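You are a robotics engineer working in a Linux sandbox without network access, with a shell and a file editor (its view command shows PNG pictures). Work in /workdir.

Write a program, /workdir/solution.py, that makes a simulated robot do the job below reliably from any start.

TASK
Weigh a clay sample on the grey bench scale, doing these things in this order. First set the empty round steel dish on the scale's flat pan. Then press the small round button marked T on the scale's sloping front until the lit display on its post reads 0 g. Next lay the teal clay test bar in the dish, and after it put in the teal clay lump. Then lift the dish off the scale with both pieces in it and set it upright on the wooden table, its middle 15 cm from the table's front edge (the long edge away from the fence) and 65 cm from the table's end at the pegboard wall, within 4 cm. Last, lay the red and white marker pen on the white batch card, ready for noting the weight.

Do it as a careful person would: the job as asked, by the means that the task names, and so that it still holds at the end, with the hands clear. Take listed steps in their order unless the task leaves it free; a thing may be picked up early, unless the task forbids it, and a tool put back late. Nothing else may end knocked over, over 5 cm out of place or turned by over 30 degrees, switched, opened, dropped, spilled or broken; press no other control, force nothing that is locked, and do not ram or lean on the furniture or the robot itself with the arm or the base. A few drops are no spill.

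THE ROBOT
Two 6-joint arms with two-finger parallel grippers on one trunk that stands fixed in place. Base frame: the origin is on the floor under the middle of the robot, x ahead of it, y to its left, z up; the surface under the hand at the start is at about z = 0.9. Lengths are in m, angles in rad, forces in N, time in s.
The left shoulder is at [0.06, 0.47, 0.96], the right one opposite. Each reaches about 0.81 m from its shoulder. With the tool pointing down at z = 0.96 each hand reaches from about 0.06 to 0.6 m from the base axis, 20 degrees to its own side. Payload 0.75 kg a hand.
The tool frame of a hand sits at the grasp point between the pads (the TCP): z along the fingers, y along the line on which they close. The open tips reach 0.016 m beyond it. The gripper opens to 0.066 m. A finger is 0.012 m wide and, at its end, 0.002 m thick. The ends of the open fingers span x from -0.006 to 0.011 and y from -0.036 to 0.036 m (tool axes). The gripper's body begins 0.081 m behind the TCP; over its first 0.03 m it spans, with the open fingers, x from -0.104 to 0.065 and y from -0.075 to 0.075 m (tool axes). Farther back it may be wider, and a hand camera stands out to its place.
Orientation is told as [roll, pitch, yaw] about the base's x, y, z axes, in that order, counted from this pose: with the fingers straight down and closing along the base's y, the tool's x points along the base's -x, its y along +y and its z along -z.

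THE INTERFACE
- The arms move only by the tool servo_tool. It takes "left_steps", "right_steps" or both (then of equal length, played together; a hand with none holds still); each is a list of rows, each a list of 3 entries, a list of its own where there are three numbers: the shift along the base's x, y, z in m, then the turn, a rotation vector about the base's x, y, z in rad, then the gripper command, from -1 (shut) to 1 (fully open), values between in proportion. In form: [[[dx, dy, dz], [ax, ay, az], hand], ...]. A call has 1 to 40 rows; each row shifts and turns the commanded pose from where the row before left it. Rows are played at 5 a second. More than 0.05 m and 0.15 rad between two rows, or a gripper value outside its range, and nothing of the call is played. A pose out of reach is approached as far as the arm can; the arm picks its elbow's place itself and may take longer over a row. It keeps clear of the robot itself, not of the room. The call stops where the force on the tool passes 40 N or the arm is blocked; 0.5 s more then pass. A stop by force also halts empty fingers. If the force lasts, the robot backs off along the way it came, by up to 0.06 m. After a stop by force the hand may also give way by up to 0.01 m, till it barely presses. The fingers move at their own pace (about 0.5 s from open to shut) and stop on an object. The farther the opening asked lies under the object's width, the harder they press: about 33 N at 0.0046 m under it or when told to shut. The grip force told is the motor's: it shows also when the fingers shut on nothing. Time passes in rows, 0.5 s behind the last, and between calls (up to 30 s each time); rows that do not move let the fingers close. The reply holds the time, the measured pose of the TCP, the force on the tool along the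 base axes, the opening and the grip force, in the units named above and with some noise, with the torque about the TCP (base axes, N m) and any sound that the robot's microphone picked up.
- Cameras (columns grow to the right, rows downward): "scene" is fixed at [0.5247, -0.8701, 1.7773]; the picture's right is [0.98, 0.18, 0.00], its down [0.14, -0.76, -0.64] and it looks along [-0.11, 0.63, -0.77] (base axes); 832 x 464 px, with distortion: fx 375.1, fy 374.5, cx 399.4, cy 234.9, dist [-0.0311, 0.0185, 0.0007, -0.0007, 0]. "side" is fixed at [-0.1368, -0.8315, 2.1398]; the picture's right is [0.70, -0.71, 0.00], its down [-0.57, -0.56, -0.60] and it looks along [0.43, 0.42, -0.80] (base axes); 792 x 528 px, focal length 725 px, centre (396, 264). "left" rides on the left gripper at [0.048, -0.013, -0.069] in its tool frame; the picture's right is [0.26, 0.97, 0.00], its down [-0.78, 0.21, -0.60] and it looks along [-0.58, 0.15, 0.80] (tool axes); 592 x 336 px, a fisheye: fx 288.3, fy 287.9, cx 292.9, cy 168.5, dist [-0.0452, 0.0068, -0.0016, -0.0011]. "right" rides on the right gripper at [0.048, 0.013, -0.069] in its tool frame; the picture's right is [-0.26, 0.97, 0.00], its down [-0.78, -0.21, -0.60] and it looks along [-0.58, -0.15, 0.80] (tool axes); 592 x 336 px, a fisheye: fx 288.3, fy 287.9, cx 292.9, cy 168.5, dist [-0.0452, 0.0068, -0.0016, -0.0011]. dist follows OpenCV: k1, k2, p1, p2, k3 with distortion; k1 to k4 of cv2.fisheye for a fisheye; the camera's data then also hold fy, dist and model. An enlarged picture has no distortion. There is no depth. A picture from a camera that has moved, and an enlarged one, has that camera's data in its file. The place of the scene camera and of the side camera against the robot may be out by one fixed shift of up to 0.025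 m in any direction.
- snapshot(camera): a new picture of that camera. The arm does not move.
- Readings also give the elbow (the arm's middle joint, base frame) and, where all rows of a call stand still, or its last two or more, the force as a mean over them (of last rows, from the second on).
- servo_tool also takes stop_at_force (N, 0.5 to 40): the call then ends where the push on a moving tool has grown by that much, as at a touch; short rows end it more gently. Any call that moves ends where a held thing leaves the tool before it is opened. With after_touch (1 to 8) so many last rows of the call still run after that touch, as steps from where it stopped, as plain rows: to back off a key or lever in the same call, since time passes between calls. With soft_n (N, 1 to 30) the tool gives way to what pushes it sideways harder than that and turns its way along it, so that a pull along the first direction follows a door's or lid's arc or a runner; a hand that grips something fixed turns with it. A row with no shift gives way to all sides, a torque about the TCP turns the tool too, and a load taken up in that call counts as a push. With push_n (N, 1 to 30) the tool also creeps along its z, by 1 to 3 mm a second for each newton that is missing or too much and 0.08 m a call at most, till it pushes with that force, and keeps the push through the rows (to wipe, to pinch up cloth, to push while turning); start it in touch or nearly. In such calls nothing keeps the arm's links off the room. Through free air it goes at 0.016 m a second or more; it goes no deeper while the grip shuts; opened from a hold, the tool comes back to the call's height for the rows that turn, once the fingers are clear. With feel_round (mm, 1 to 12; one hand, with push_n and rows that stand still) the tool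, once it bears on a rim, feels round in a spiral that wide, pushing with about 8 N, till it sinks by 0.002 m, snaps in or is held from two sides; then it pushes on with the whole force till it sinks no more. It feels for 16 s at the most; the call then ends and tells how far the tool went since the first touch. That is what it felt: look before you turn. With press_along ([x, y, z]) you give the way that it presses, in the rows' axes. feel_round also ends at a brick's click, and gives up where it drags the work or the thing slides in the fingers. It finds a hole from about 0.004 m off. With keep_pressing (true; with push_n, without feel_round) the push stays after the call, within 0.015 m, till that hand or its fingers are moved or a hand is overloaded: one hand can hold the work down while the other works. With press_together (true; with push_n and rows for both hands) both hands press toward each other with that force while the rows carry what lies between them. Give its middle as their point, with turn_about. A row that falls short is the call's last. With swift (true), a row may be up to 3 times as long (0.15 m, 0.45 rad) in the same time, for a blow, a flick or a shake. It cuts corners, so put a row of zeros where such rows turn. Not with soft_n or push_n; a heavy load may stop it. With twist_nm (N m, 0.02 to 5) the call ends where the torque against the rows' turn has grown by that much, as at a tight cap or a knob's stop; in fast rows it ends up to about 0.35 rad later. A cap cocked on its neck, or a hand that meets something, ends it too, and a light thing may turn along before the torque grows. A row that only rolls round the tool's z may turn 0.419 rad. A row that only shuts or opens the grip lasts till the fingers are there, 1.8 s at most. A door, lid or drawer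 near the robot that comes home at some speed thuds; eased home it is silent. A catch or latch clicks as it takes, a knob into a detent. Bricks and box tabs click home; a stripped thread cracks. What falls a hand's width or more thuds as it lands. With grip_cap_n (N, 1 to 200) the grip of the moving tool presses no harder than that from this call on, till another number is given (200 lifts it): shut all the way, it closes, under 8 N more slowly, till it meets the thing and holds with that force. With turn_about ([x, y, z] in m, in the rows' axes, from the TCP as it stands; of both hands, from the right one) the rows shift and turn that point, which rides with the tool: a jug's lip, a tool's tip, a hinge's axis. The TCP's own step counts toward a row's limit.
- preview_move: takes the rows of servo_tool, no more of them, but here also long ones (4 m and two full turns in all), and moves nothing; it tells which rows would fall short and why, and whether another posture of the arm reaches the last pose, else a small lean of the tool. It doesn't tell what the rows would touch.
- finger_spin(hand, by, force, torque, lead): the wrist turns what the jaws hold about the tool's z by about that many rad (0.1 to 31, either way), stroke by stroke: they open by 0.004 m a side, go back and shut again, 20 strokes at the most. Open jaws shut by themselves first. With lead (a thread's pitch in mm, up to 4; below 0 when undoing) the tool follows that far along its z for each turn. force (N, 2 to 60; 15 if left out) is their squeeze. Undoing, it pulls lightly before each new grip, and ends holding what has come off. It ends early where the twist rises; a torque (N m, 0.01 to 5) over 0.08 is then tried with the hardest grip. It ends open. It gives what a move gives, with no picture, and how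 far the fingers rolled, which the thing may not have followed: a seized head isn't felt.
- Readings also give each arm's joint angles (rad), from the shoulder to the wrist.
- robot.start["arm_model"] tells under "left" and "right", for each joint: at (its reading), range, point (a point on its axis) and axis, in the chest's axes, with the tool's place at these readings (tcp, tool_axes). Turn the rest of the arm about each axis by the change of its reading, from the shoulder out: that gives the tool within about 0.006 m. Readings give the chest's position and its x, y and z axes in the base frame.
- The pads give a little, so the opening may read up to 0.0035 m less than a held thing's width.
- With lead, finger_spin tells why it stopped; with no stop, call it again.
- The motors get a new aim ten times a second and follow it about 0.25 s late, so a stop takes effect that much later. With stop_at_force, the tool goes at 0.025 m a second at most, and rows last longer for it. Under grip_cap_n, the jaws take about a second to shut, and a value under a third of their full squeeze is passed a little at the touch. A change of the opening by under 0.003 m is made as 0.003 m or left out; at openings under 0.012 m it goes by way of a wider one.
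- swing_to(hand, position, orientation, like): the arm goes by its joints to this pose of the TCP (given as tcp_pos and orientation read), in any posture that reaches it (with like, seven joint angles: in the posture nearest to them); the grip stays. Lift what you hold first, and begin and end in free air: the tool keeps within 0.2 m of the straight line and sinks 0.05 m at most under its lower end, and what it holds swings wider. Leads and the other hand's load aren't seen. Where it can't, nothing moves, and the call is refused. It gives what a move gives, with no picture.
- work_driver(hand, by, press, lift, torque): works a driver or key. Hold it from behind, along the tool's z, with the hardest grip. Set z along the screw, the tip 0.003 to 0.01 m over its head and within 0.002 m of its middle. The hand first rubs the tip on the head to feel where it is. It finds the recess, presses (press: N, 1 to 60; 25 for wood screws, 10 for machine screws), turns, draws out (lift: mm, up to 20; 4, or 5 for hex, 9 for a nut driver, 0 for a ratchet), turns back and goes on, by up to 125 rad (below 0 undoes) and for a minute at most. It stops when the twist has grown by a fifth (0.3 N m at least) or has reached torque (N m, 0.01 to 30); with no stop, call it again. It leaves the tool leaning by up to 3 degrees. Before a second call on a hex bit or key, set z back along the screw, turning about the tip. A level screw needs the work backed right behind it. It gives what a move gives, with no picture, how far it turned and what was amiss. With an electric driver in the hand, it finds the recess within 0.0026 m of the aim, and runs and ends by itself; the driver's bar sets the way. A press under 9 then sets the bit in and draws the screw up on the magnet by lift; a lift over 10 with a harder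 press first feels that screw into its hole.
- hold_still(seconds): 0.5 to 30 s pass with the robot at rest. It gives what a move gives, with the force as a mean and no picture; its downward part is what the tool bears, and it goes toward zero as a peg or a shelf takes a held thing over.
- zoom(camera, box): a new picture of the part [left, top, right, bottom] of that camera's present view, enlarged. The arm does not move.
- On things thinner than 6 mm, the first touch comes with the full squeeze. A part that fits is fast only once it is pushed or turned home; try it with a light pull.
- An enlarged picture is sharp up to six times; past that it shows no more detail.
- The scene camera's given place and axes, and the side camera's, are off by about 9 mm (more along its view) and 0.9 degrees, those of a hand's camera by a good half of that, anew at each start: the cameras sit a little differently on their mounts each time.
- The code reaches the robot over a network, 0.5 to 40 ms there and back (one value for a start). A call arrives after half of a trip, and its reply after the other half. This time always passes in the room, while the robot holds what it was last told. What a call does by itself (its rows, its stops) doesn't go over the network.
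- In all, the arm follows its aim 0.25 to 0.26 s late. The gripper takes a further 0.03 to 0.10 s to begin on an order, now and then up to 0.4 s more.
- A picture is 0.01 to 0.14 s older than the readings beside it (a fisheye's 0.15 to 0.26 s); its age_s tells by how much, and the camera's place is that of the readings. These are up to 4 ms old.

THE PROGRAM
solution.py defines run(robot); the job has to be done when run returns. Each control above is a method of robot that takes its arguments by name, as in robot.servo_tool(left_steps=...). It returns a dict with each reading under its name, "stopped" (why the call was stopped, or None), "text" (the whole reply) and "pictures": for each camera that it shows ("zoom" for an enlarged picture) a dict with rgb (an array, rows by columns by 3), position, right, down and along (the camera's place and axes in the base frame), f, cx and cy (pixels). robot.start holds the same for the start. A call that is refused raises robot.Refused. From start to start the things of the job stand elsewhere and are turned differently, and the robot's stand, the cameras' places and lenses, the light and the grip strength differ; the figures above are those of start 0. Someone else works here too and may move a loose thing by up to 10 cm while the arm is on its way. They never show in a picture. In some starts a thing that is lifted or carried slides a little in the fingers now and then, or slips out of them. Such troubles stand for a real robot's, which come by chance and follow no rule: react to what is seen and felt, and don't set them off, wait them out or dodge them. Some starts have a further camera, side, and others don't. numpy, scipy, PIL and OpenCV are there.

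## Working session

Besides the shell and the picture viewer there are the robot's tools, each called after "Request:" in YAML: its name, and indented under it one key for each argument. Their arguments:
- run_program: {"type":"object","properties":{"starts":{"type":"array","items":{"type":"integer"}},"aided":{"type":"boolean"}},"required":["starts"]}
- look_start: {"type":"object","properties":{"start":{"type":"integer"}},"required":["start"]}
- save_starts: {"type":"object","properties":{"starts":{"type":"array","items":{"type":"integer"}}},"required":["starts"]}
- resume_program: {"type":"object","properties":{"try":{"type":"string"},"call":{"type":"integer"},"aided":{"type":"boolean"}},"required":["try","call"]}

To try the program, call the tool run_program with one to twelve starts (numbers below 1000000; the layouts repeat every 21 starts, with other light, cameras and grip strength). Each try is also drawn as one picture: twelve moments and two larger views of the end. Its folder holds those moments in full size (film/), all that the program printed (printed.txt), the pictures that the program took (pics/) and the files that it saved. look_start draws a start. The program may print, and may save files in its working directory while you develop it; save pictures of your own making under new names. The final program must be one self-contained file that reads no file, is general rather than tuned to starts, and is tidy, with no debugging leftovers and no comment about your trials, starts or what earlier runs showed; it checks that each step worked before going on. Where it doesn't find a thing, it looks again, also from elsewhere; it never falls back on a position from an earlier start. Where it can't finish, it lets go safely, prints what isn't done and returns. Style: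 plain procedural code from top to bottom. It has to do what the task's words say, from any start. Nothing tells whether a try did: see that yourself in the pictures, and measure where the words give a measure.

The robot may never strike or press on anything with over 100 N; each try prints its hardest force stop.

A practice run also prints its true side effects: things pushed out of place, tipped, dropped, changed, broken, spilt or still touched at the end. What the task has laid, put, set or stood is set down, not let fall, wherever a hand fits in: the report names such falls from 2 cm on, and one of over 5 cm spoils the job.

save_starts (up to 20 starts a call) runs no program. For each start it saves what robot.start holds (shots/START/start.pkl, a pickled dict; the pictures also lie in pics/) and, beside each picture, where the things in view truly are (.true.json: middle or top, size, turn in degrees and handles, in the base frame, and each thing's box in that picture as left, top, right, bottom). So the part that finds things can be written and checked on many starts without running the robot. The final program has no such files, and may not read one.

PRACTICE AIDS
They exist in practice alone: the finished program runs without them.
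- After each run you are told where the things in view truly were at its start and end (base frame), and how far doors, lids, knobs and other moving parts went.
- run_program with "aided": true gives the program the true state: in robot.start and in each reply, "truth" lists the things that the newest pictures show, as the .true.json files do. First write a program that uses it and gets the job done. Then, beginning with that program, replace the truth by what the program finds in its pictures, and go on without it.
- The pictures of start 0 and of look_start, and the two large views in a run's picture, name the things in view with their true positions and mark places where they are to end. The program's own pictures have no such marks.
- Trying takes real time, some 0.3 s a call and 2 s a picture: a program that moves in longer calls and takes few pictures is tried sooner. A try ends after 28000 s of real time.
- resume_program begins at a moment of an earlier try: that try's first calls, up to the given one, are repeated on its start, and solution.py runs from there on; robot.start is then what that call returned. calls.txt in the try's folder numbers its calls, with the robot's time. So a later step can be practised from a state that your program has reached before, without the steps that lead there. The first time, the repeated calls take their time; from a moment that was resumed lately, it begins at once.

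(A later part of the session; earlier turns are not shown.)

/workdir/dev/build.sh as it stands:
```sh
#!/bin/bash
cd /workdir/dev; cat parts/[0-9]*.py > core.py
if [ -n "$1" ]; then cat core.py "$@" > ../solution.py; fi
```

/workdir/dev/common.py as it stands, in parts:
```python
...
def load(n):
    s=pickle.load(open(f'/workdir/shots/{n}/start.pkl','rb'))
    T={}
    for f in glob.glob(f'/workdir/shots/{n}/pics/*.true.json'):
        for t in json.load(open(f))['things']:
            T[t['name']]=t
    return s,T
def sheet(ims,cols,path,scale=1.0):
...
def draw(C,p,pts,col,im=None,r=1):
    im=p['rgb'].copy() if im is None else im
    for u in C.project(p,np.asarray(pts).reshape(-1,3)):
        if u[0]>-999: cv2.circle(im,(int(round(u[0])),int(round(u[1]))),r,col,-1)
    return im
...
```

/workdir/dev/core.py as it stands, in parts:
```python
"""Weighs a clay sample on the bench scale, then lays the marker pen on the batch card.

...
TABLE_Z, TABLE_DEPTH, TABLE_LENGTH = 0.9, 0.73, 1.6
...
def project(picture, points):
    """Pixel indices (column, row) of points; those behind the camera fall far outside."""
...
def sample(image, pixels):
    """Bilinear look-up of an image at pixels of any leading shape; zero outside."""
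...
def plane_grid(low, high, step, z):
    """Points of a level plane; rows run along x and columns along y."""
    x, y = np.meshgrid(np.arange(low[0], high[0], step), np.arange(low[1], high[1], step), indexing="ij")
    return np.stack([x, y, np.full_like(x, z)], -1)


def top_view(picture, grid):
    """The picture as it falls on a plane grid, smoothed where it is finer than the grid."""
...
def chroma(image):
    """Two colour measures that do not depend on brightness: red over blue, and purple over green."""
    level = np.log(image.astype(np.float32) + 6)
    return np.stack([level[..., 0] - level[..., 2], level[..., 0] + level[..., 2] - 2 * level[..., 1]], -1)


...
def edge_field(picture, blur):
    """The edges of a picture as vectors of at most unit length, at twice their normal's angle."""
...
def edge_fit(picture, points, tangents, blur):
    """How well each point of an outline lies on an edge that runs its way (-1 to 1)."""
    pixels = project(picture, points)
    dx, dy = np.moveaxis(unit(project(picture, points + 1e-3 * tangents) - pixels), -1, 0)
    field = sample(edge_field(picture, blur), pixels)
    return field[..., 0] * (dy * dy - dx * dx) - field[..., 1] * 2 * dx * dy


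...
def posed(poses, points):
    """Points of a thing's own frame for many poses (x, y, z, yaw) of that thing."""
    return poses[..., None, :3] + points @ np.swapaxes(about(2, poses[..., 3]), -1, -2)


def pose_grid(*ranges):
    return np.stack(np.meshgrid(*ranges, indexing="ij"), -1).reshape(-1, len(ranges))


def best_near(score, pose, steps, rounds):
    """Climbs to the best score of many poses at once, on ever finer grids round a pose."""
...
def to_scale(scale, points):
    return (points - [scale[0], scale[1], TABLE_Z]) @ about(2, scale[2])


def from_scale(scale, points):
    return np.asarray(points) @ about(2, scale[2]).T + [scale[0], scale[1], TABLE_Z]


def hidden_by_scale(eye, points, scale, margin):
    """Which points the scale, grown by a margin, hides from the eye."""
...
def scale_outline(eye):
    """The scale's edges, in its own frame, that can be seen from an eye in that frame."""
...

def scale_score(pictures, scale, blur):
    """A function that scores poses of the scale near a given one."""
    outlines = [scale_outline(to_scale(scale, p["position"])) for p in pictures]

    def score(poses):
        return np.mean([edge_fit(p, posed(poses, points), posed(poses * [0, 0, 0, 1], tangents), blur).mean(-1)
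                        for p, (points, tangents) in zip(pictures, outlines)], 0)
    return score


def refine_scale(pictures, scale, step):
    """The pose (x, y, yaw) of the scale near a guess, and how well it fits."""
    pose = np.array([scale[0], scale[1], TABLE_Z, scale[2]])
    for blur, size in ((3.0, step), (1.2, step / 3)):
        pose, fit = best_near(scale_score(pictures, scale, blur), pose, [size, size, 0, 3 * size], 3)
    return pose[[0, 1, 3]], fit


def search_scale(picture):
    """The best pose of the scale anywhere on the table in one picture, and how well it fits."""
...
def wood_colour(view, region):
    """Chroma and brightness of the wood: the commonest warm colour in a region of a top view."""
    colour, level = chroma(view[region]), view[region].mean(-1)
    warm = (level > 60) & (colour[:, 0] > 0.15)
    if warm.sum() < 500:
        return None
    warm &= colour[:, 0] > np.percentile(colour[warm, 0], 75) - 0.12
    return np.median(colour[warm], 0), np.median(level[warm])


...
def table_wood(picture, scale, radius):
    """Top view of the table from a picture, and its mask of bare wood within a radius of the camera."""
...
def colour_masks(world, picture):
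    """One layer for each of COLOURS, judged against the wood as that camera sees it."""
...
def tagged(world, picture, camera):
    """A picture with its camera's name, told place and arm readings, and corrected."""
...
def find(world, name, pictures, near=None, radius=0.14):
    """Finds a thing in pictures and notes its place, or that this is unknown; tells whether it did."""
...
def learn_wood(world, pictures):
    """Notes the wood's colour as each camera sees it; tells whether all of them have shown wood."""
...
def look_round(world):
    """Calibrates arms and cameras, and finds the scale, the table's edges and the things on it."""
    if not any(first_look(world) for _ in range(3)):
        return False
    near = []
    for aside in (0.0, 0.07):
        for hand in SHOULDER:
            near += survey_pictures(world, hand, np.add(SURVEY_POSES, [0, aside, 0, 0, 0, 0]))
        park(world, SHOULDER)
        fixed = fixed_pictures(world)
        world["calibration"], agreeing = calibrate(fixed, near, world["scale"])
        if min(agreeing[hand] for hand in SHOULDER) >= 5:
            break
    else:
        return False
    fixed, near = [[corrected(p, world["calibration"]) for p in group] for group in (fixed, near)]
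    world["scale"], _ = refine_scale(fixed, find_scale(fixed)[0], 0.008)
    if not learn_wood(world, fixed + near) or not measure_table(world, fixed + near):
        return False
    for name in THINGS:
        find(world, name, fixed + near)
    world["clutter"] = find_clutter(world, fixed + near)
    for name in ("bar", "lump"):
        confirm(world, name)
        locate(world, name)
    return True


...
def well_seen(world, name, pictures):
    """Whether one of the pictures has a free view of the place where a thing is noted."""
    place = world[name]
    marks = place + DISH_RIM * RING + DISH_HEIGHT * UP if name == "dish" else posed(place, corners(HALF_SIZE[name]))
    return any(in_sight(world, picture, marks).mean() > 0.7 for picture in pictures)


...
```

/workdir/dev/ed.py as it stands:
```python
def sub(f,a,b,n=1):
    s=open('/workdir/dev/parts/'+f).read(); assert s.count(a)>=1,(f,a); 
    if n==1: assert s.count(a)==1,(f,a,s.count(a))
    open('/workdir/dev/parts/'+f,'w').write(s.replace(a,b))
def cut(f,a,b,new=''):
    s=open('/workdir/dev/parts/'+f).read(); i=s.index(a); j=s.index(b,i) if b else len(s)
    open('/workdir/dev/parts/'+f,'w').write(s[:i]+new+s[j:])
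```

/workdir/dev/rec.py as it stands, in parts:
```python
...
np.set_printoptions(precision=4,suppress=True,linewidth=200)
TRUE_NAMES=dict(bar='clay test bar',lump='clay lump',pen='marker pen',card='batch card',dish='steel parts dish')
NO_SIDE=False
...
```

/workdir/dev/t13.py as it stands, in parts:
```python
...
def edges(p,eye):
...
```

Request:
save_starts:
  starts: [6058,6059,6060,6061,6062,6063,6064,6065,6066,6067,6068,6069,6070,6071,6072,6073,6074,6075,6076,6077]

```text
shots/6058: start.pkl, pics/000_scene.true.json, pics/000_right.true.json, pics/000_left.true.json, pics/000_side.true.json
shots/6059: start.pkl, pics/000_scene.true.json, pics/000_right.true.json, pics/000_left.true.json, pics/000_side.true.json
shots/6060: start.pkl, pics/000_scene.true.json, pics/000_right.true.json, pics/000_left.true.json, pics/000_side.true.json
shots/6061: start.pkl, pics/000_scene.true.json, pics/000_right.true.json, pics/000_left.true.json, pics/000_side.true.json
shots/6062: start.pkl, pics/000_scene.true.json, pics/000_right.true.json, pics/000_left.true.json, pics/000_side.true.json
shots/6063: start.pkl, pics/000_scene.true.json, pics/000_right.true.json, pics/000_left.true.json, pics/000_side.true.json
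shots/6064: start.pkl, pics/000_scene.true.json, pics/000_right.true.json, pics/000_left.true.json, pics/000_side.true.json
shots/6065: start.pkl, pics/000_scene.true.json, pics/000_right.true.json, pics/000_left.true.json, pics/000_side.true.json
shots/6066: start.pkl, pics/000_scene.true.json, pics/000_right.true.json, pics/000_left.true.json, pics/000_side.true.json
shots/6067: start.pkl, pics/000_scene.true.json, pics/000_right.true.json, pics/000_left.true.json, pics/000_side.true.json
shots/6068: start.pkl, pics/000_scene.true.json, pics/000_right.true.json, pics/000_left.true.json, pics/000_side.true.json
shots/6069: start.pkl, pics/000_scene.true.json, pics/000_right.true.json, pics/000_left.true.json, pics/000_side.true.json
shots/6070: start.pkl, pics/000_scene.true.json, pics/000_right.true.json, pics/000_left.true.json, pics/000_side.true.json
shots/6071: start.pkl, pics/000_scene.true.json, pics/000_right.true.json, pics/000_left.true.json, pics/000_side.true.json
shots/6072: start.pkl, pics/000_scene.true.json, pics/000_right.true.json, pics/000_left.true.json, pics/000_side.true.json
shots/6073: start.pkl, pics/000_scene.true.json, pics/000_right.true.json, pics/000_left.true.json, pics/000_side.true.json
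shots/6074: start.pkl, pics/000_scene.true.json, pics/000_right.true.json, pics/000_left.true.json, pics/000_side.true.json
shots/6075: start.pkl, pics/000_scene.true.json, pics/000_right.true.json, pics/000_left.true.json, pics/000_side.true.json
shots/6076: start.pkl, pics/000_scene.true.json, pics/000_right.true.json, pics/000_left.true.json, pics/000_side.true.json
shots/6077: start.pkl, pics/000_scene.true.json, pics/000_right.true.json, pics/000_left.true.json, pics/000_side.true.json
```

Request:
save_starts:
  starts: [6078,6079,6080,6081,6082,6083,6084,6085,6086,6087,6088,6089,6090,6091,6092,6093,6094,6095,6096,6097]

```text
shots/6078: start.pkl, pics/000_scene.true.json, pics/000_right.true.json, pics/000_left.true.json, pics/000_side.true.json
shots/6079: start.pkl, pics/000_scene.true.json, pics/000_right.true.json, pics/000_left.true.json, pics/000_side.true.json
shots/6080: start.pkl, pics/000_scene.true.json, pics/000_right.true.json, pics/000_left.true.json, pics/000_side.true.json
shots/6081: start.pkl, pics/000_scene.true.json, pics/000_right.true.json, pics/000_left.true.json, pics/000_side.true.json
shots/6082: start.pkl, pics/000_scene.true.json, pics/000_right.true.json, pics/000_left.true.json, pics/000_side.true.json
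shots/6083: start.pkl, pics/000_scene.true.json, pics/000_right.true.json, pics/000_left.true.json, pics/000_side.true.json
shots/6084: start.pkl, pics/000_scene.true.json, pics/000_right.true.json, pics/000_left.true.json, pics/000_side.true.json
shots/6085: start.pkl, pics/000_scene.true.json, pics/000_right.true.json, pics/000_left.true.json, pics/000_side.true.json
shots/6086: start.pkl, pics/000_scene.true.json, pics/000_right.true.json, pics/000_left.true.json, pics/000_side.true.json
shots/6087: start.pkl, pics/000_scene.true.json, pics/000_right.true.json, pics/000_left.true.json, pics/000_side.true.json
shots/6088: start.pkl, pics/000_scene.true.json, pics/000_right.true.json, pics/000_left.true.json, pics/000_side.true.json
shots/6089: start.pkl, pics/000_scene.true.json, pics/000_right.true.json, pics/000_left.true.json, pics/000_side.true.json
shots/6090: start.pkl, pics/000_scene.true.json, pics/000_right.true.json, pics/000_left.true.json, pics/000_side.true.json
shots/6091: start.pkl, pics/000_scene.true.json, pics/000_right.true.json, pics/000_left.true.json, pics/000_side.true.json
shots/6092: start.pkl, pics/000_scene.true.json, pics/000_right.true.json, pics/000_left.true.json, pics/000_side.true.json
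shots/6093: start.pkl, pics/000_scene.true.json, pics/000_right.true.json, pics/000_left.true.json, pics/000_side.true.json
shots/6094: start.pkl, pics/000_scene.true.json, pics/000_right.true.json, pics/000_left.true.json, pics/000_side.true.json
shots/6095: start.pkl, pics/000_scene.true.json, pics/000_right.true.json, pics/000_left.true.json, pics/000_side.true.json
shots/6096: start.pkl, pics/000_scene.true.json, pics/000_right.true.json, pics/000_left.true.json, pics/000_side.true.json
shots/6097: start.pkl, pics/000_scene.true.json, pics/000_right.true.json, pics/000_left.true.json, pics/000_side.true.json
```

```bash
cd /workdir/dev; export OMP_NUM_THREADS=1 OPENBLAS_NUM_THREADS=1; ./build.sh; cat > t71.py <<'EOF'
from common import *
import core as C,sys,os,time
cv2.setNumThreads(1)
LAY=pickle.load(open('layouts.pkl','rb'))
out={}
for n in sorted(int(d) for d in os.listdir('/workdir/shots'))[int(sys.argv[1])::2]:
    s,T=load(n); L=LAY[n%21]
    for cam in ('scene','side'):
        if cam not in s['pictures']: print(n,'no',cam); continue
        p=dict(s['pictures'][cam],cache={},camera=cam)
        sc,fit=C.search_scale(p); tr,tf=C.refine_scale([p],L['scale'],0.012)
        g=C.plane_grid((L['front']+0.05,L['end']-1.5),(L['front']+0.68,L['end']-0.1),0.004,0.9); v=C.top_view(p,g); m=(v.max(-1)>0)&~C.hidden_by_scale(p['position'],g,L['scale'],0.03)
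        out[n,cam]=dict(err=sc-L['scale'],fit=fit,tfit=tf,wood=np.r_[np.median(C.chroma(v[m]),0),np.median(v[m].mean(-1))],pos=p['position'],f=p['f'])
pickle.dump(out,open('t71_%s.pkl'%sys.argv[1],'wb'))
EOF
time (python t71.py 0 & python t71.py 1; wait); python - <<'EOF'
from common import *
O={**pickle.load(open('t71_0.pkl','rb')),**pickle.load(open('t71_1.pkl','rb'))}
for cam in ('scene','side'):
    R=[v for (n,c),v in O.items() if c==cam]
    print(cam,len(R),'wood pct',np.percentile([r['wood'] for r in R],[0,2,10,50,90,98,100],0).T, 'true fit',np.percentile([r['tfit'] for r in R],[0,2,10,50,90]))
for k,v in O.items():
    if np.abs(v['err'][:2]).max()>0.04 or abs(v['err'][2])>0.1: print(k,v['err'],'%.2f true %.2f'%(v['fit'],v['tfit']))
EOF
```

```text
scene 160 wood pct [[  0.184   0.23    0.266   0.32    0.372   0.403   0.417]
 [ -0.193  -0.182  -0.164  -0.144  -0.121  -0.11   -0.084]
 [118.501 127.396 133.547 145.288 159.669 169.541 180.319]] true fit [0.297 0.334 0.378 0.453 0.519]
side 160 wood pct [[  0.029   0.205   0.263   0.311   0.377   0.416   0.426]
 [ -0.216  -0.182  -0.168  -0.147  -0.126  -0.109  -0.102]
 [101.76  119.299 129.575 143.873 160.122 163.115 180.102]] true fit [0.311 0.348 0.392 0.489 0.618]
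(5002, 'scene') [0.069 0.593 0.156] 0.49 true 0.49
(6000, 'side') [-0.095  0.514  0.429] 0.49 true 0.50
(6028, 'scene') [ 0.006  0.066 -0.004] 0.47 true 0.46
(6044, 'scene') [ 0.042  0.045 -0.027] 0.41 true 0.41
(6070, 'scene') [0.251 0.398 0.109] 0.44 true 0.31
(6076, 'scene') [-0.017  0.041  0.021] 0.37 true 0.36
(6080, 'scene') [0.01  0.043 0.01 ] 0.43 true 0.43
(6003, 'scene') [-0.011  0.052  0.003] 0.35 true 0.35
(6015, 'scene') [-0.047  0.022  0.011] 0.44 true 0.44
(6023, 'scene') [0.012 0.04  0.004] 0.38 true 0.38
(6023, 'side') [ 0.012  0.053 -0.014] 0.36 true 0.34
(6029, 'side') [0.197 0.077 0.262] 0.44 true 0.47
(6045, 'scene') [-0.004 -0.044  0.005] 0.46 true 0.46
(6063, 'side') [-0.024  0.043  0.018] 0.52 true 0.52
(6071, 'side') [0.008 0.04  0.003] 0.53 true 0.53
real	4m36.122s
user	7m53.349s
sys	0m49.784s
```

```bash
cd /workdir/dev; export OMP_NUM_THREADS=1 OPENBLAS_NUM_THREADS=1; cat > t72.py <<'EOF'
from common import *
import core as C,sys,os,time
cv2.setNumThreads(1)
LAY=pickle.load(open('layouts.pkl','rb'))
def cands(picture):
    blur = max(0.006 * picture["f"] / np.linalg.norm(picture["position"] - [0.55, 0, 1.0]), 1.5)
    found = []
    for y in np.arange(-0.6, 0.6, 0.2):
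        score = C.scale_score([picture], (0.6, y + 0.1, 0), blur)
        poses = C.pose_grid(np.arange(0.33, 0.85, 0.0125), np.arange(y, y + 0.2, 0.0125), [0.9], np.radians(np.arange(-24, 25, 8)))
        scores = score(poses)
        for _ in range(3):
            k=scores.argmax(); found.append((scores[k], poses[k,[0,1,3]])); scores[np.linalg.norm(poses-poses[k],axis=1)<0.05]=-1
    return found
out=[]
for n in sorted(int(d) for d in os.listdir('/workdir/shots'))[int(sys.argv[1])::2]:
    s,T=load(n); L=LAY[n%21]
    for cam in ('scene','side'):
        p=dict(s['pictures'][cam],cache={},camera=cam)
        tr,tf=C.refine_scale([p],L['scale'],0.012)
        for c0,sc in cands(p):
            sc,fit=C.refine_scale([p],sc,0.008)
            pts,tan=C.scale_outline(C.to_scale(sc,p['position'])); pose=np.array([sc[0],sc[1],0.9,sc[2]])
            e=C.edge_fit(p,C.posed(pose,pts),C.posed(pose*[0,0,0,1],tan),1.2)
            g=np.abs(tan).argmax(1)
            pan=C.from_scale(sc,C.plane_grid((-0.09,-0.13),(0.09,0.13),0.02,0.105))
            busy=np.linalg.norm(C.sample(C.edge_field(p,1.2),C.project(p,pan)),axis=-1).mean()
            out.append(dict(n=n,cam=cam,sc=sc,coarse=c0,fit=fit,groups=[e[g==k].mean() for k in range(3)],busy=busy,good=np.abs(sc-tr)[:2].max()<0.025 and abs(sc[2]-tr[2])<0.08,err=sc-L['scale']))
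pickle.dump(out,open('t72_%s.pkl'%sys.argv[1],'wb'))
EOF
time (python t72.py 0 & python t72.py 1; wait); cat > t73.py <<'EOF'
from common import *
import collections
O=pickle.load(open('t72_0.pkl','rb'))+pickle.load(open('t72_1.pkl','rb'))
G=collections.defaultdict(list)
for o in O: G[o['n'],o['cam']].append(o)
F={'fit':lambda o:o['fit'],'min':lambda o:min(o['groups']),'mean3':lambda o:np.mean(o['groups']),'fit-busy':lambda o:o['fit']-o['busy'],'fit-.5busy':lambda o:o['fit']-0.5*o['busy'],'min-.5busy':lambda o:min(o['groups'])-0.5*o['busy'],'min+fit-busy':lambda o:min(o['groups'])+o['fit']-o['busy']}
print('no good cand',[k for k,v in G.items() if not any(o['good'] for o in v)])
for name,f in F.items():
    t=np.array([max([f(o) for o in v if o['good']],default=np.nan) for v in G.values()]); b=np.array([max(f(o) for o in v if np.abs(o['err'][:2]).max()>0.075 or abs(o['err'][2])>0.15) for v in G.values()])
    print(name,'true',np.nanpercentile(t,[0,1,10,50]),'false',np.percentile(b,[50,90,99,100]),'margin',np.nanpercentile(t-b,[0,1,10,50]))
print('rank of first good by coarse',collections.Counter(next((i for i,o in enumerate(sorted(v,key=lambda o:-o['coarse'])) if o['good']),-1) for v in G.values()))
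EOF
python t73.py
```

```text
no good cand [(6000, 'side'), (6070, 'scene'), (6029, 'side')]
fit true [0.28  0.331 0.394 0.475] false [0.264 0.332 0.457 0.491] margin [0.005 0.037 0.118 0.206]
min true [0.132 0.214 0.314 0.42 ] false [0.099 0.183 0.257 0.282] margin [-0.066  0.05   0.179  0.333]
mean3 true [0.304 0.325 0.401 0.471] false [0.262 0.335 0.471 0.505] margin [-0.012  0.031  0.112  0.208]
fit-busy true [0.155 0.19  0.317 0.461] false [0.104 0.221 0.305 0.394] margin [0.02  0.099 0.195 0.334]
fit-.5busy true [0.233 0.278 0.356 0.464] false [0.185 0.261 0.359 0.435] margin [0.018 0.092 0.169 0.277]
min-.5busy true [0.059 0.178 0.279 0.41 ] false [-0.015  0.113  0.174  0.276] margin [-0.063  0.115  0.253  0.409]
min+fit-busy true [0.365 0.47  0.637 0.877] false [0.103 0.349 0.467 0.594] margin [-0.044  0.225  0.474  0.724]
rank of first good by coarse Counter({0: 313, -1: 3, 1: 2, 2: 1, 5: 1})
real	3m54.072s
user	6m49.407s
sys	0m44.473s
```

```bash
cd /workdir/dev; cat > t74.py <<'EOF'
from common import *
import core as C,collections
LAY=pickle.load(open('layouts.pkl','rb'))
O=pickle.load(open('t72_0.pkl','rb'))+pickle.load(open('t72_1.pkl','rb'))
G=collections.defaultdict(list)
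for o in O: G[o['n'],o['cam']].append(o)
f=lambda o:min(o['groups'])+o['fit']-o['busy']
M=sorted((max([f(o) for o in v if o['good']],default=-9)-max(f(o) for o in v if np.abs(o['err'][:2]).max()>0.075 or abs(o['err'][2])>0.15),k) for k,v in G.items())
ims=[]
for m,(n,cam) in M[:6]:
    s,T=load(n); L=LAY[n%21]; p=dict(s['pictures'][cam],cache={},camera=cam)
    tr,tf=C.refine_scale([p],L['scale'],0.012); b=max([o for o in G[n,cam] if not o['good']],key=f)
    print(n,cam,'%.2f'%m,'true',tr-L['scale'],'%.2f'%tf,'best false',b['err'],np.array(b['groups']),'%.2f'%b['busy'], 'coarse',[ '%.2f'%o['coarse'] for o in sorted(G[n,cam],key=lambda o:-o['coarse'])[:4]])
    im=None
    for sc,col in ((tr,(0,255,0)),(b['sc'],(255,0,0))):
        pts,_=C.scale_outline(C.to_scale(sc,p['position'])); im=draw(C,p,C.from_scale(sc,pts),col,im)
    ims.append(cv2.resize(im,(640,400)))
sheet(ims,3,'/workdir/view/a.png')
EOF
python t74.py
```

```text
6070 scene -9.29 true [-0.01   0.031  0.005] 0.31 best false [0.226 0.669 0.076] [0.051 0.578 0.65 ] 0.20 coarse ['0.36', '0.36', '0.36', '0.35']
6000 side -9.16 true [ 0.009  0.025 -0.002] 0.50 best false [0.132 0.029 0.437] [-0.065  0.62   0.949] 0.26 coarse ['0.43', '0.42', '0.42', '0.41']
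6029 side -9.11 true [-0.011  0.011 -0.008] 0.47 best false [0.077 0.537 0.234] [-0.083  0.513  0.532] 0.15 coarse ['0.36', '0.35', '0.34', '0.34']
6062 scene -0.04 true [-0.01   0.019 -0.025] 0.34 best false [ 0.008  0.008 -0.159] [0.282 0.309 0.414] 0.01 coarse ['0.28', '0.28', '0.25', '0.24']
13 scene 0.18 true [ 0.001  0.04  -0.014] 0.33 best false [ 0.008  0.026 -0.154] [0.263 0.181 0.265] 0.01 coarse ['0.28', '0.21', '0.19', '0.17']
6077 scene 0.20 true [0.007 0.012 0.024] 0.30 best false [ 0.016  0.039 -0.052] [0.134 0.267 0.39 ] 0.02 coarse ['0.22', '0.19', '0.17', '0.16']
```

View /workdir/view/a.png

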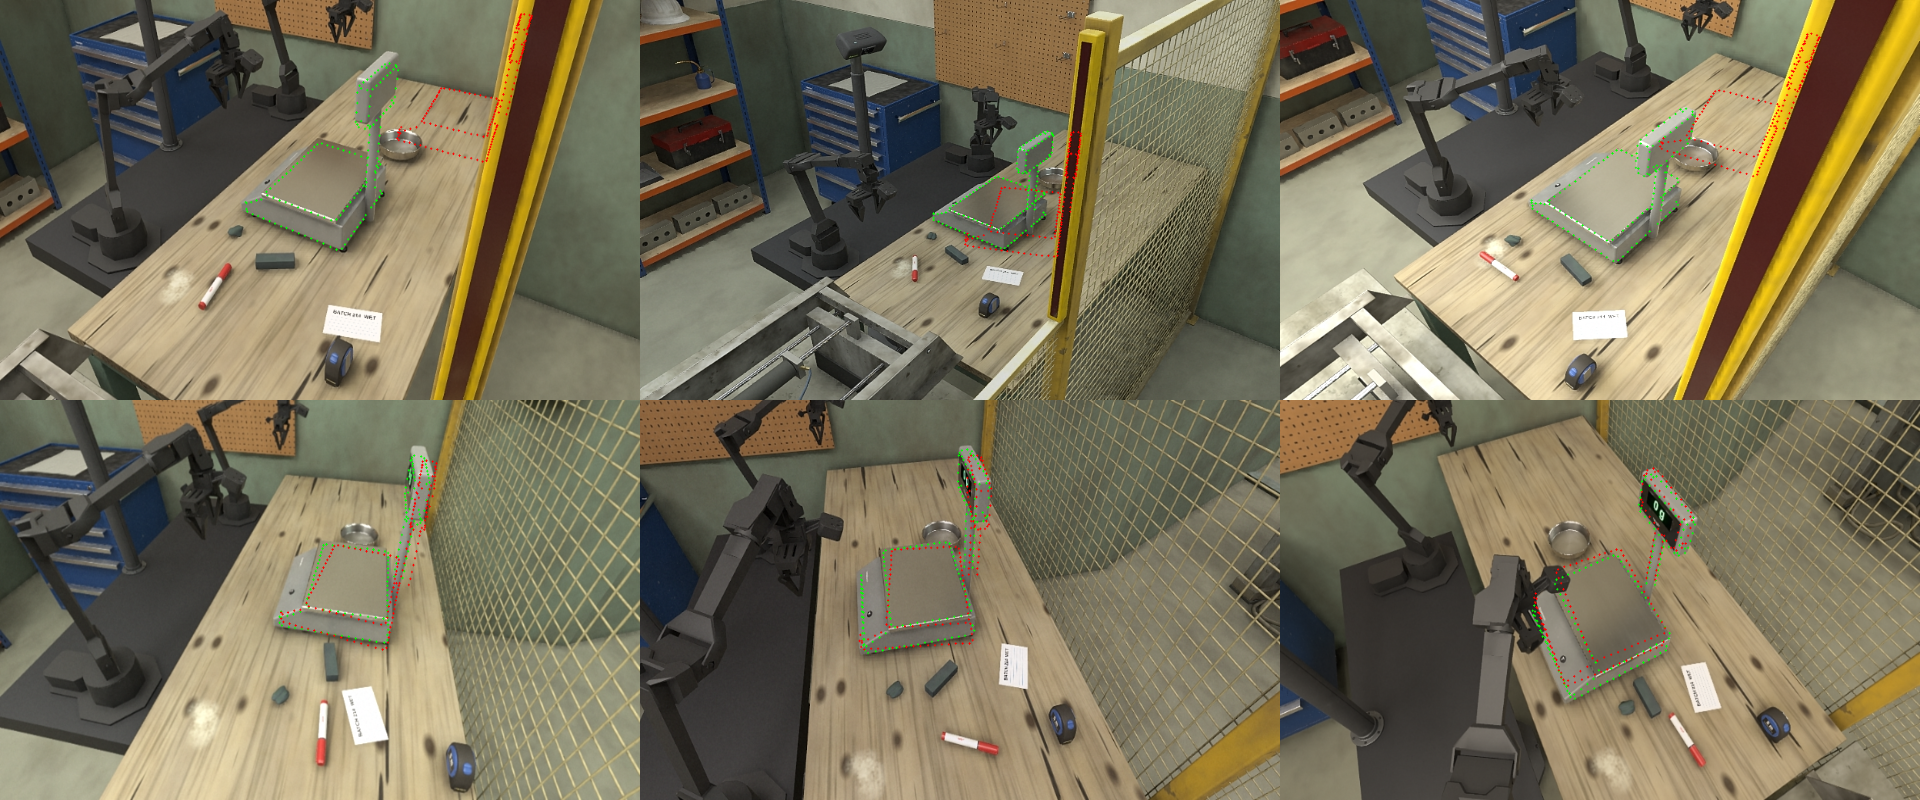

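```bash
cd /workdir/dev; export OMP_NUM_THREADS=1 OPENBLAS_NUM_THREADS=1; cat > _e.py <<'EOF'
from ed import *
cut('25_scale.py','def scale_score',None,'''def scale_score(pictures, near, blur, strictness, poses):
    """How well poses of the scale near a given one fit; the strictness weighs its worst direction of edges."""
    scores = []
    for picture in pictures:
        points, tangents = scale_outline(to_scale(near, picture["position"]))
        fits = edge_fit(picture, posed(poses, points), posed(poses * [0, 0, 0, 1], tangents), blur)
        worst = np.min([fits[:, np.abs(tangents).argmax(1) == axis].mean(-1) for axis in range(3)], 0)
        scores.append((1 - strictness) * fits.mean(-1) + strictness * worst)
    return np.mean(scores, 0)


def refine_scale(pictures, scale):
    """The pose (x, y, yaw) of the scale near a guess, and how well it fits."""
    pose = np.array([scale[0], scale[1], TABLE_Z, scale[2]])
    for blur, step in ((3.0, 0.008), (1.2, 0.0027)):
        pose, _ = best_near(lambda poses: scale_score(pictures, scale, blur, 0.0, poses), pose, [step, step, 0, 3 * step], 3)
    return pose[[0, 1, 3]], scale_score(pictures, scale, 1.2, 0.5, pose[None])[0]


def search_scale(picture):
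    """The best pose of the scale anywhere on the table in one picture, and how well it fits."""
    blur = max(0.006 * picture["f"] / np.linalg.norm(picture["position"] - [0.55, 0, 1.0]), 1.5)
    found = []
    for y in np.arange(-0.6, 0.6, 0.2):
        poses = pose_grid(np.arange(0.33, 0.85, 0.0125), np.arange(y, y + 0.2, 0.0125), [TABLE_Z],
                          np.radians(np.arange(-24, 25, 6)))
        scores = scale_score([picture], (0.6, y + 0.1, 0), blur, 0.6, poses)
        found += [(scores[k], poses[k, [0, 1, 3]]) for k in np.argsort(-scores)[:5]]
    found.sort(key=lambda f: -f[0])
    return max((refine_scale([picture], scale) for _, scale in found[:10]), key=lambda f: f[1])


def find_scale(pictures):
    return max((search_scale(picture) for picture in pictures), key=lambda f: f[1])


''')
sub('25_scale.py','''        pose, _ = best_near(lambda poses: scale_score(pictures, scale, blur, 0.0, poses), pose, [step, step, 0, 3 * step], 3)''',
'''        pose, _ = best_near(lambda p: scale_score(pictures, scale, blur, 0.0, p), pose, [step, step, 0, 3 * step], 3)''')
sub('70_survey.py','refine_scale(fixed, find_scale(fixed)[0], 0.008)','refine_scale(fixed, find_scale(fixed)[0])')
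sub('30_cal.py','''    """Chroma and brightness of the wood: the commonest warm colour in a region of a top view."""
    colour, level = chroma(view[region]), view[region].mean(-1)
    warm = (level > 60) & (colour[:, 0] > 0.15)
    if warm.sum() < 500:
        return None
    warm &= colour[:, 0] > np.percentile(colour[warm, 0], 75) - 0.12
''','''    """Chroma and brightness of the wood: the warmest of the common light colours in a region of a top view."""
    colour, level = chroma(view[region]), view[region].mean(-1)
    light = level > 60
    if light.sum() < 500:
        return None
    warm = light & (colour[:, 0] > np.percentile(colour[light, 0], 75) - 0.12)
''')
EOF
python _e.py; ./build.sh; python lint.py core.py; sed -i 's/C.refine_scale(\[p\],L\[.scale.\],0.012)/C.refine_scale([p],L["scale"])/' t71.py
time (python t71.py 0 & python t71.py 1; wait); cat > t75.py <<'EOF'
from common import *
O={**pickle.load(open('t71_0.pkl','rb')),**pickle.load(open('t71_1.pkl','rb'))}
print('fit',np.percentile([r['fit'] for r in O.values()],[0,1,2,10,50,90]))
for k,v in O.items():
    if np.abs(v['err'][:2]).max()>0.05 or abs(v['err'][2])>0.05 or v['fit']<0.23: print(k,v['err'],'%.2f true %.2f'%(v['fit'],v['tfit']))
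EOF
python t75.py
```

```text
unused top: []
lambdas [312, 325, 326, 330, 378, 958, 1197, 1829, 477, 916, 921, 956]
fit [0.257 0.278 0.3   0.36  0.452 0.579]
(6028, 'scene') [ 0.006  0.066 -0.003] 0.46 true 0.30
(6062, 'scene') [ 0.003  0.013 -0.084] 0.32 true 0.28
(6003, 'scene') [-0.009  0.053  0.007] 0.30 true 0.25
(6023, 'side') [ 0.012  0.054 -0.003] 0.32 true 0.26
real	4m35.389s
user	7m54.646s
sys	0m55.629s
```

```bash
cd /workdir/dev; export OMP_NUM_THREADS=1 OPENBLAS_NUM_THREADS=1; cat > t76.py <<'EOF'
from common import *
import core as C,sys,os,time
cv2.setNumThreads(1)
LAY=pickle.load(open('layouts.pkl','rb'))
NAMES=dict(bar='clay test bar',lump='clay lump',pen='marker pen',card='batch card',dish='steel parts dish')
out=[]
for n in sorted(int(d) for d in os.listdir('/workdir/shots'))[int(sys.argv[1])::2]:
    s,T=load(n); L=LAY[n%21]
    for cam in ('scene','side','right','left'):
        w=dict(dict.fromkeys(C.THINGS),reply=s,load=dict.fromkeys(C.SHOULDER),calibration=np.zeros(36),wood={},scale=L['scale'],front=L['front'],end=L['end'],clutter=[],last={})
        p=C.tagged(w,s['pictures'][cam],cam)
        if cam in('scene','side'): w['scale']=C.refine_scale([p],L['scale'])[0]
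        C.table_wood(p,w['scale'],0.5 if cam in C.SHOULDER else 3.0)
        if not C.learn_wood(w,[p]): out.append(dict(n=n,cam=cam,name='wood',found=False)); continue
        out.append(dict(n=n,cam=cam,name='wood',found=True,wood=w['wood'][cam]))
        if cam=='left': continue
        for name in ('bar','lump','pen','card'):
            t=T[NAMES[name]]; c=np.array(t['centre']); w[name]=np.r_[c,np.radians(t['yaw'])]
            seen=C.well_seen(w,name,[p]); w[name]=None
            if not seen: continue
            ok=C.find(w,name,[p],c,0.08)
            out.append(dict(n=n,cam=cam,name=name,found=ok,err=w[name][:2]-c[:2] if ok else None))
pickle.dump(out,open('t76_%s.pkl'%sys.argv[1],'wb'))
EOF
time (python t76.py 0 & python t76.py 1; wait); cat > t77.py <<'EOF'
from common import *
import collections
O=pickle.load(open('t76_0.pkl','rb'))+pickle.load(open('t76_1.pkl','rb'))
G=collections.defaultdict(list)
for o in O: G[o['cam'],o['name']].append(o)
for k,v in sorted(G.items()):
    print(k,len(v),'missed',[o['n'] for o in v if not o['found']],'far',[o['n'] for o in v if o['found'] and 'err' in o and np.linalg.norm(o['err'])>0.075])
    if k[1]=='wood': print('   ',np.percentile([o['wood'] for o in v if o['found']],[0,2,50,98,100],0).T.round(2).tolist())
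EOF
python t77.py
```

```text
('left', 'wood') 160 missed [] far []
    [[0.21, 0.23, 0.31, 0.44, 0.85], [-0.21, -0.19, -0.14, -0.11, -0.02], [123.96, 129.74, 164.21, 202.85, 235.2]]
('right', 'bar') 105 missed [0, 16, 6007, 6085] far []
('right', 'card') 126 missed [6036, 19, 6017, 6057, 6065] far [12, 6008, 6018, 6072, 6092, 3, 6029, 900009]
('right', 'lump') 100 missed [28, 5002, 6048, 7] far []
('right', 'pen') 15 missed [6060, 33, 6017] far []
('right', 'wood') 160 missed [] far []
    [[0.14, 0.18, 0.3, 0.43, 0.53], [-0.21, -0.17, -0.13, -0.07, -0.07], [117.47, 132.77, 156.97, 184.88, 200.38]]
('scene', 'bar') 156 missed [6012, 6001, 6085] far []
('scene', 'card') 159 missed [] far []
('scene', 'lump') 154 missed [6063, 6085] far []
('scene', 'pen') 157 missed [] far []
('scene', 'wood') 160 missed [] far []
    [[0.19, 0.23, 0.32, 0.41, 0.42], [-0.2, -0.18, -0.14, -0.11, -0.09], [117.59, 129.24, 146.51, 170.55, 185.9]]
('side', 'bar') 127 missed [37, 6043, 6047] far []
('side', 'card') 153 missed [5009, 6019] far []
('side', 'lump') 132 missed [6047] far [6018]
('side', 'pen') 156 missed [5009, 6047] far []
('side', 'wood') 160 missed [] far []
    [[0.03, 0.21, 0.31, 0.42, 0.89], [-0.58, -0.19, -0.15, -0.11, -0.1], [103.9, 121.87, 145.27, 165.54, 184.14]]
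real	4m48.758s
user	9m4.465s
sys	0m14.722s
```

```bash
cd /workdir/dev; export OMP_NUM_THREADS=1 OPENBLAS_NUM_THREADS=1; cat > t78.py <<'EOF'
from common import *
import core as C,sys
LAY=pickle.load(open('layouts.pkl','rb'))
O=pickle.load(open('t76_0.pkl','rb'))+pickle.load(open('t76_1.pkl','rb'))
print([(o['n'],o['cam'],o['wood'].round(2).tolist()) for o in O if o['name']=='wood' and (o['wood'][0]>0.47 or o['wood'][0]<0.17)])
ims=[]
for a in sys.argv[1:]:
    n,cam=a.split(':'); n=int(n); s,T=load(n); L=LAY[n%21]
    w=dict(dict.fromkeys(C.THINGS),reply=s,load=dict.fromkeys(C.SHOULDER),calibration=np.zeros(36),wood={},scale=L['scale'],front=L['front'],end=L['end'],clutter=[],last={})
    p=C.tagged(w,s['pictures'][cam],cam)
    C.table_wood(p,w['scale'],0.5 if cam in C.SHOULDER else 3.0); C.learn_wood(w,[p]); m=C.colour_masks(w,p)>0
    im=p['rgb'].copy(); o=im//2; o[m[...,0]]=(0,255,255); o[m[...,1]]=(255,0,0); o[m[...,2]]=(255,0,255)
    u=C.project(p,np.array(T['clay test bar']['centre'])).astype(int); x0=int(np.clip(u[0]-130,0,im.shape[1]-260)); y0=int(np.clip(u[1]-100,0,im.shape[0]-200))
    pair=np.vstack([im[y0:y0+200,x0:x0+260],o[y0:y0+200,x0:x0+260]]).copy(); cv2.putText(pair,a,(3,14),0,0.5,(255,255,0),1); ims.append(pair)
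sheet(ims,6,'/workdir/view/a.png',1.2)
EOF
python t78.py 6085:scene 6085:right 6012:scene 6001:scene 6063:scene 37:side 6043:side 6047:side 5009:side 6019:side 6007:right 6048:right
```

```text
[(6026, 'right', [0.5199999809265137, -0.07000000029802322, 146.19000244140625]), (27, 'right', [0.4699999988079071, -0.07000000029802322, 159.74000549316406]), (33, 'right', [0.14000000059604645, -0.1599999964237213, 155.47999572753906]), (5009, 'side', [0.029999999329447746, -0.2199999988079071, 160.1999969482422]), (6007, 'left', [0.47999998927116394, -0.10000000149011612, 162.75]), (6015, 'left', [0.5099999904632568, -0.10999999940395355, 158.22999572753906]), (6017, 'right', [0.14000000059604645, -0.17000000178813934, 171.3300018310547]), (6047, 'side', [0.8899999856948853, -0.5799999833106995, 130.80999755859375]), (6065, 'right', [0.5299999713897705, -0.07000000029802322, 148.05999755859375]), (6075, 'left', [0.8500000238418579, -0.019999999552965164, 172.89999389648438])]
```

View /workdir/view/a.png

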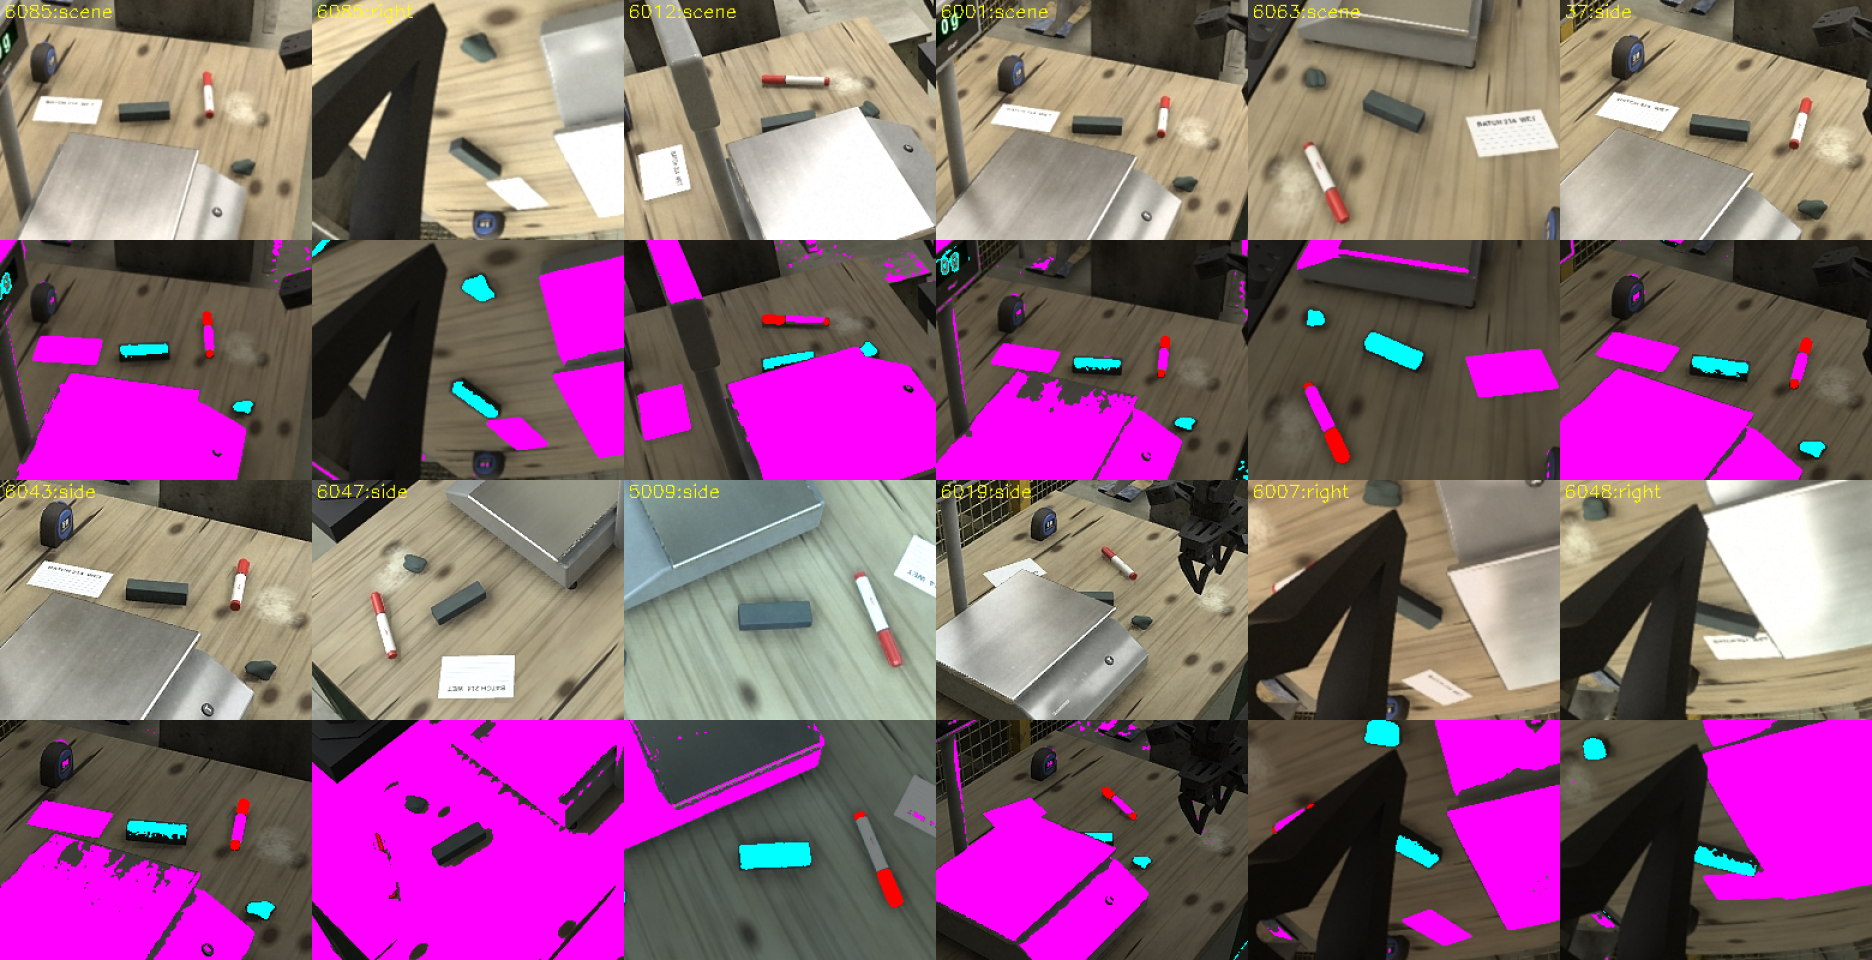

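```bash
cd /workdir/dev; export OMP_NUM_THREADS=1 OPENBLAS_NUM_THREADS=1; sed -i "s/T\['clay test bar'\]\['centre'\]/T[os.environ.get('AT','clay test bar')]['centre']/; s/^import core as C,sys$/import core as C,sys,os/" t78.py; AT='batch card' python t78.py 33:right 6017:right 6060:right 6036:right 19:right 6057:right 6065:right 6026:right 6008:right 12:right 28:right 5002:right | cut -c1-10
```

```text
[(6026, 'r
```

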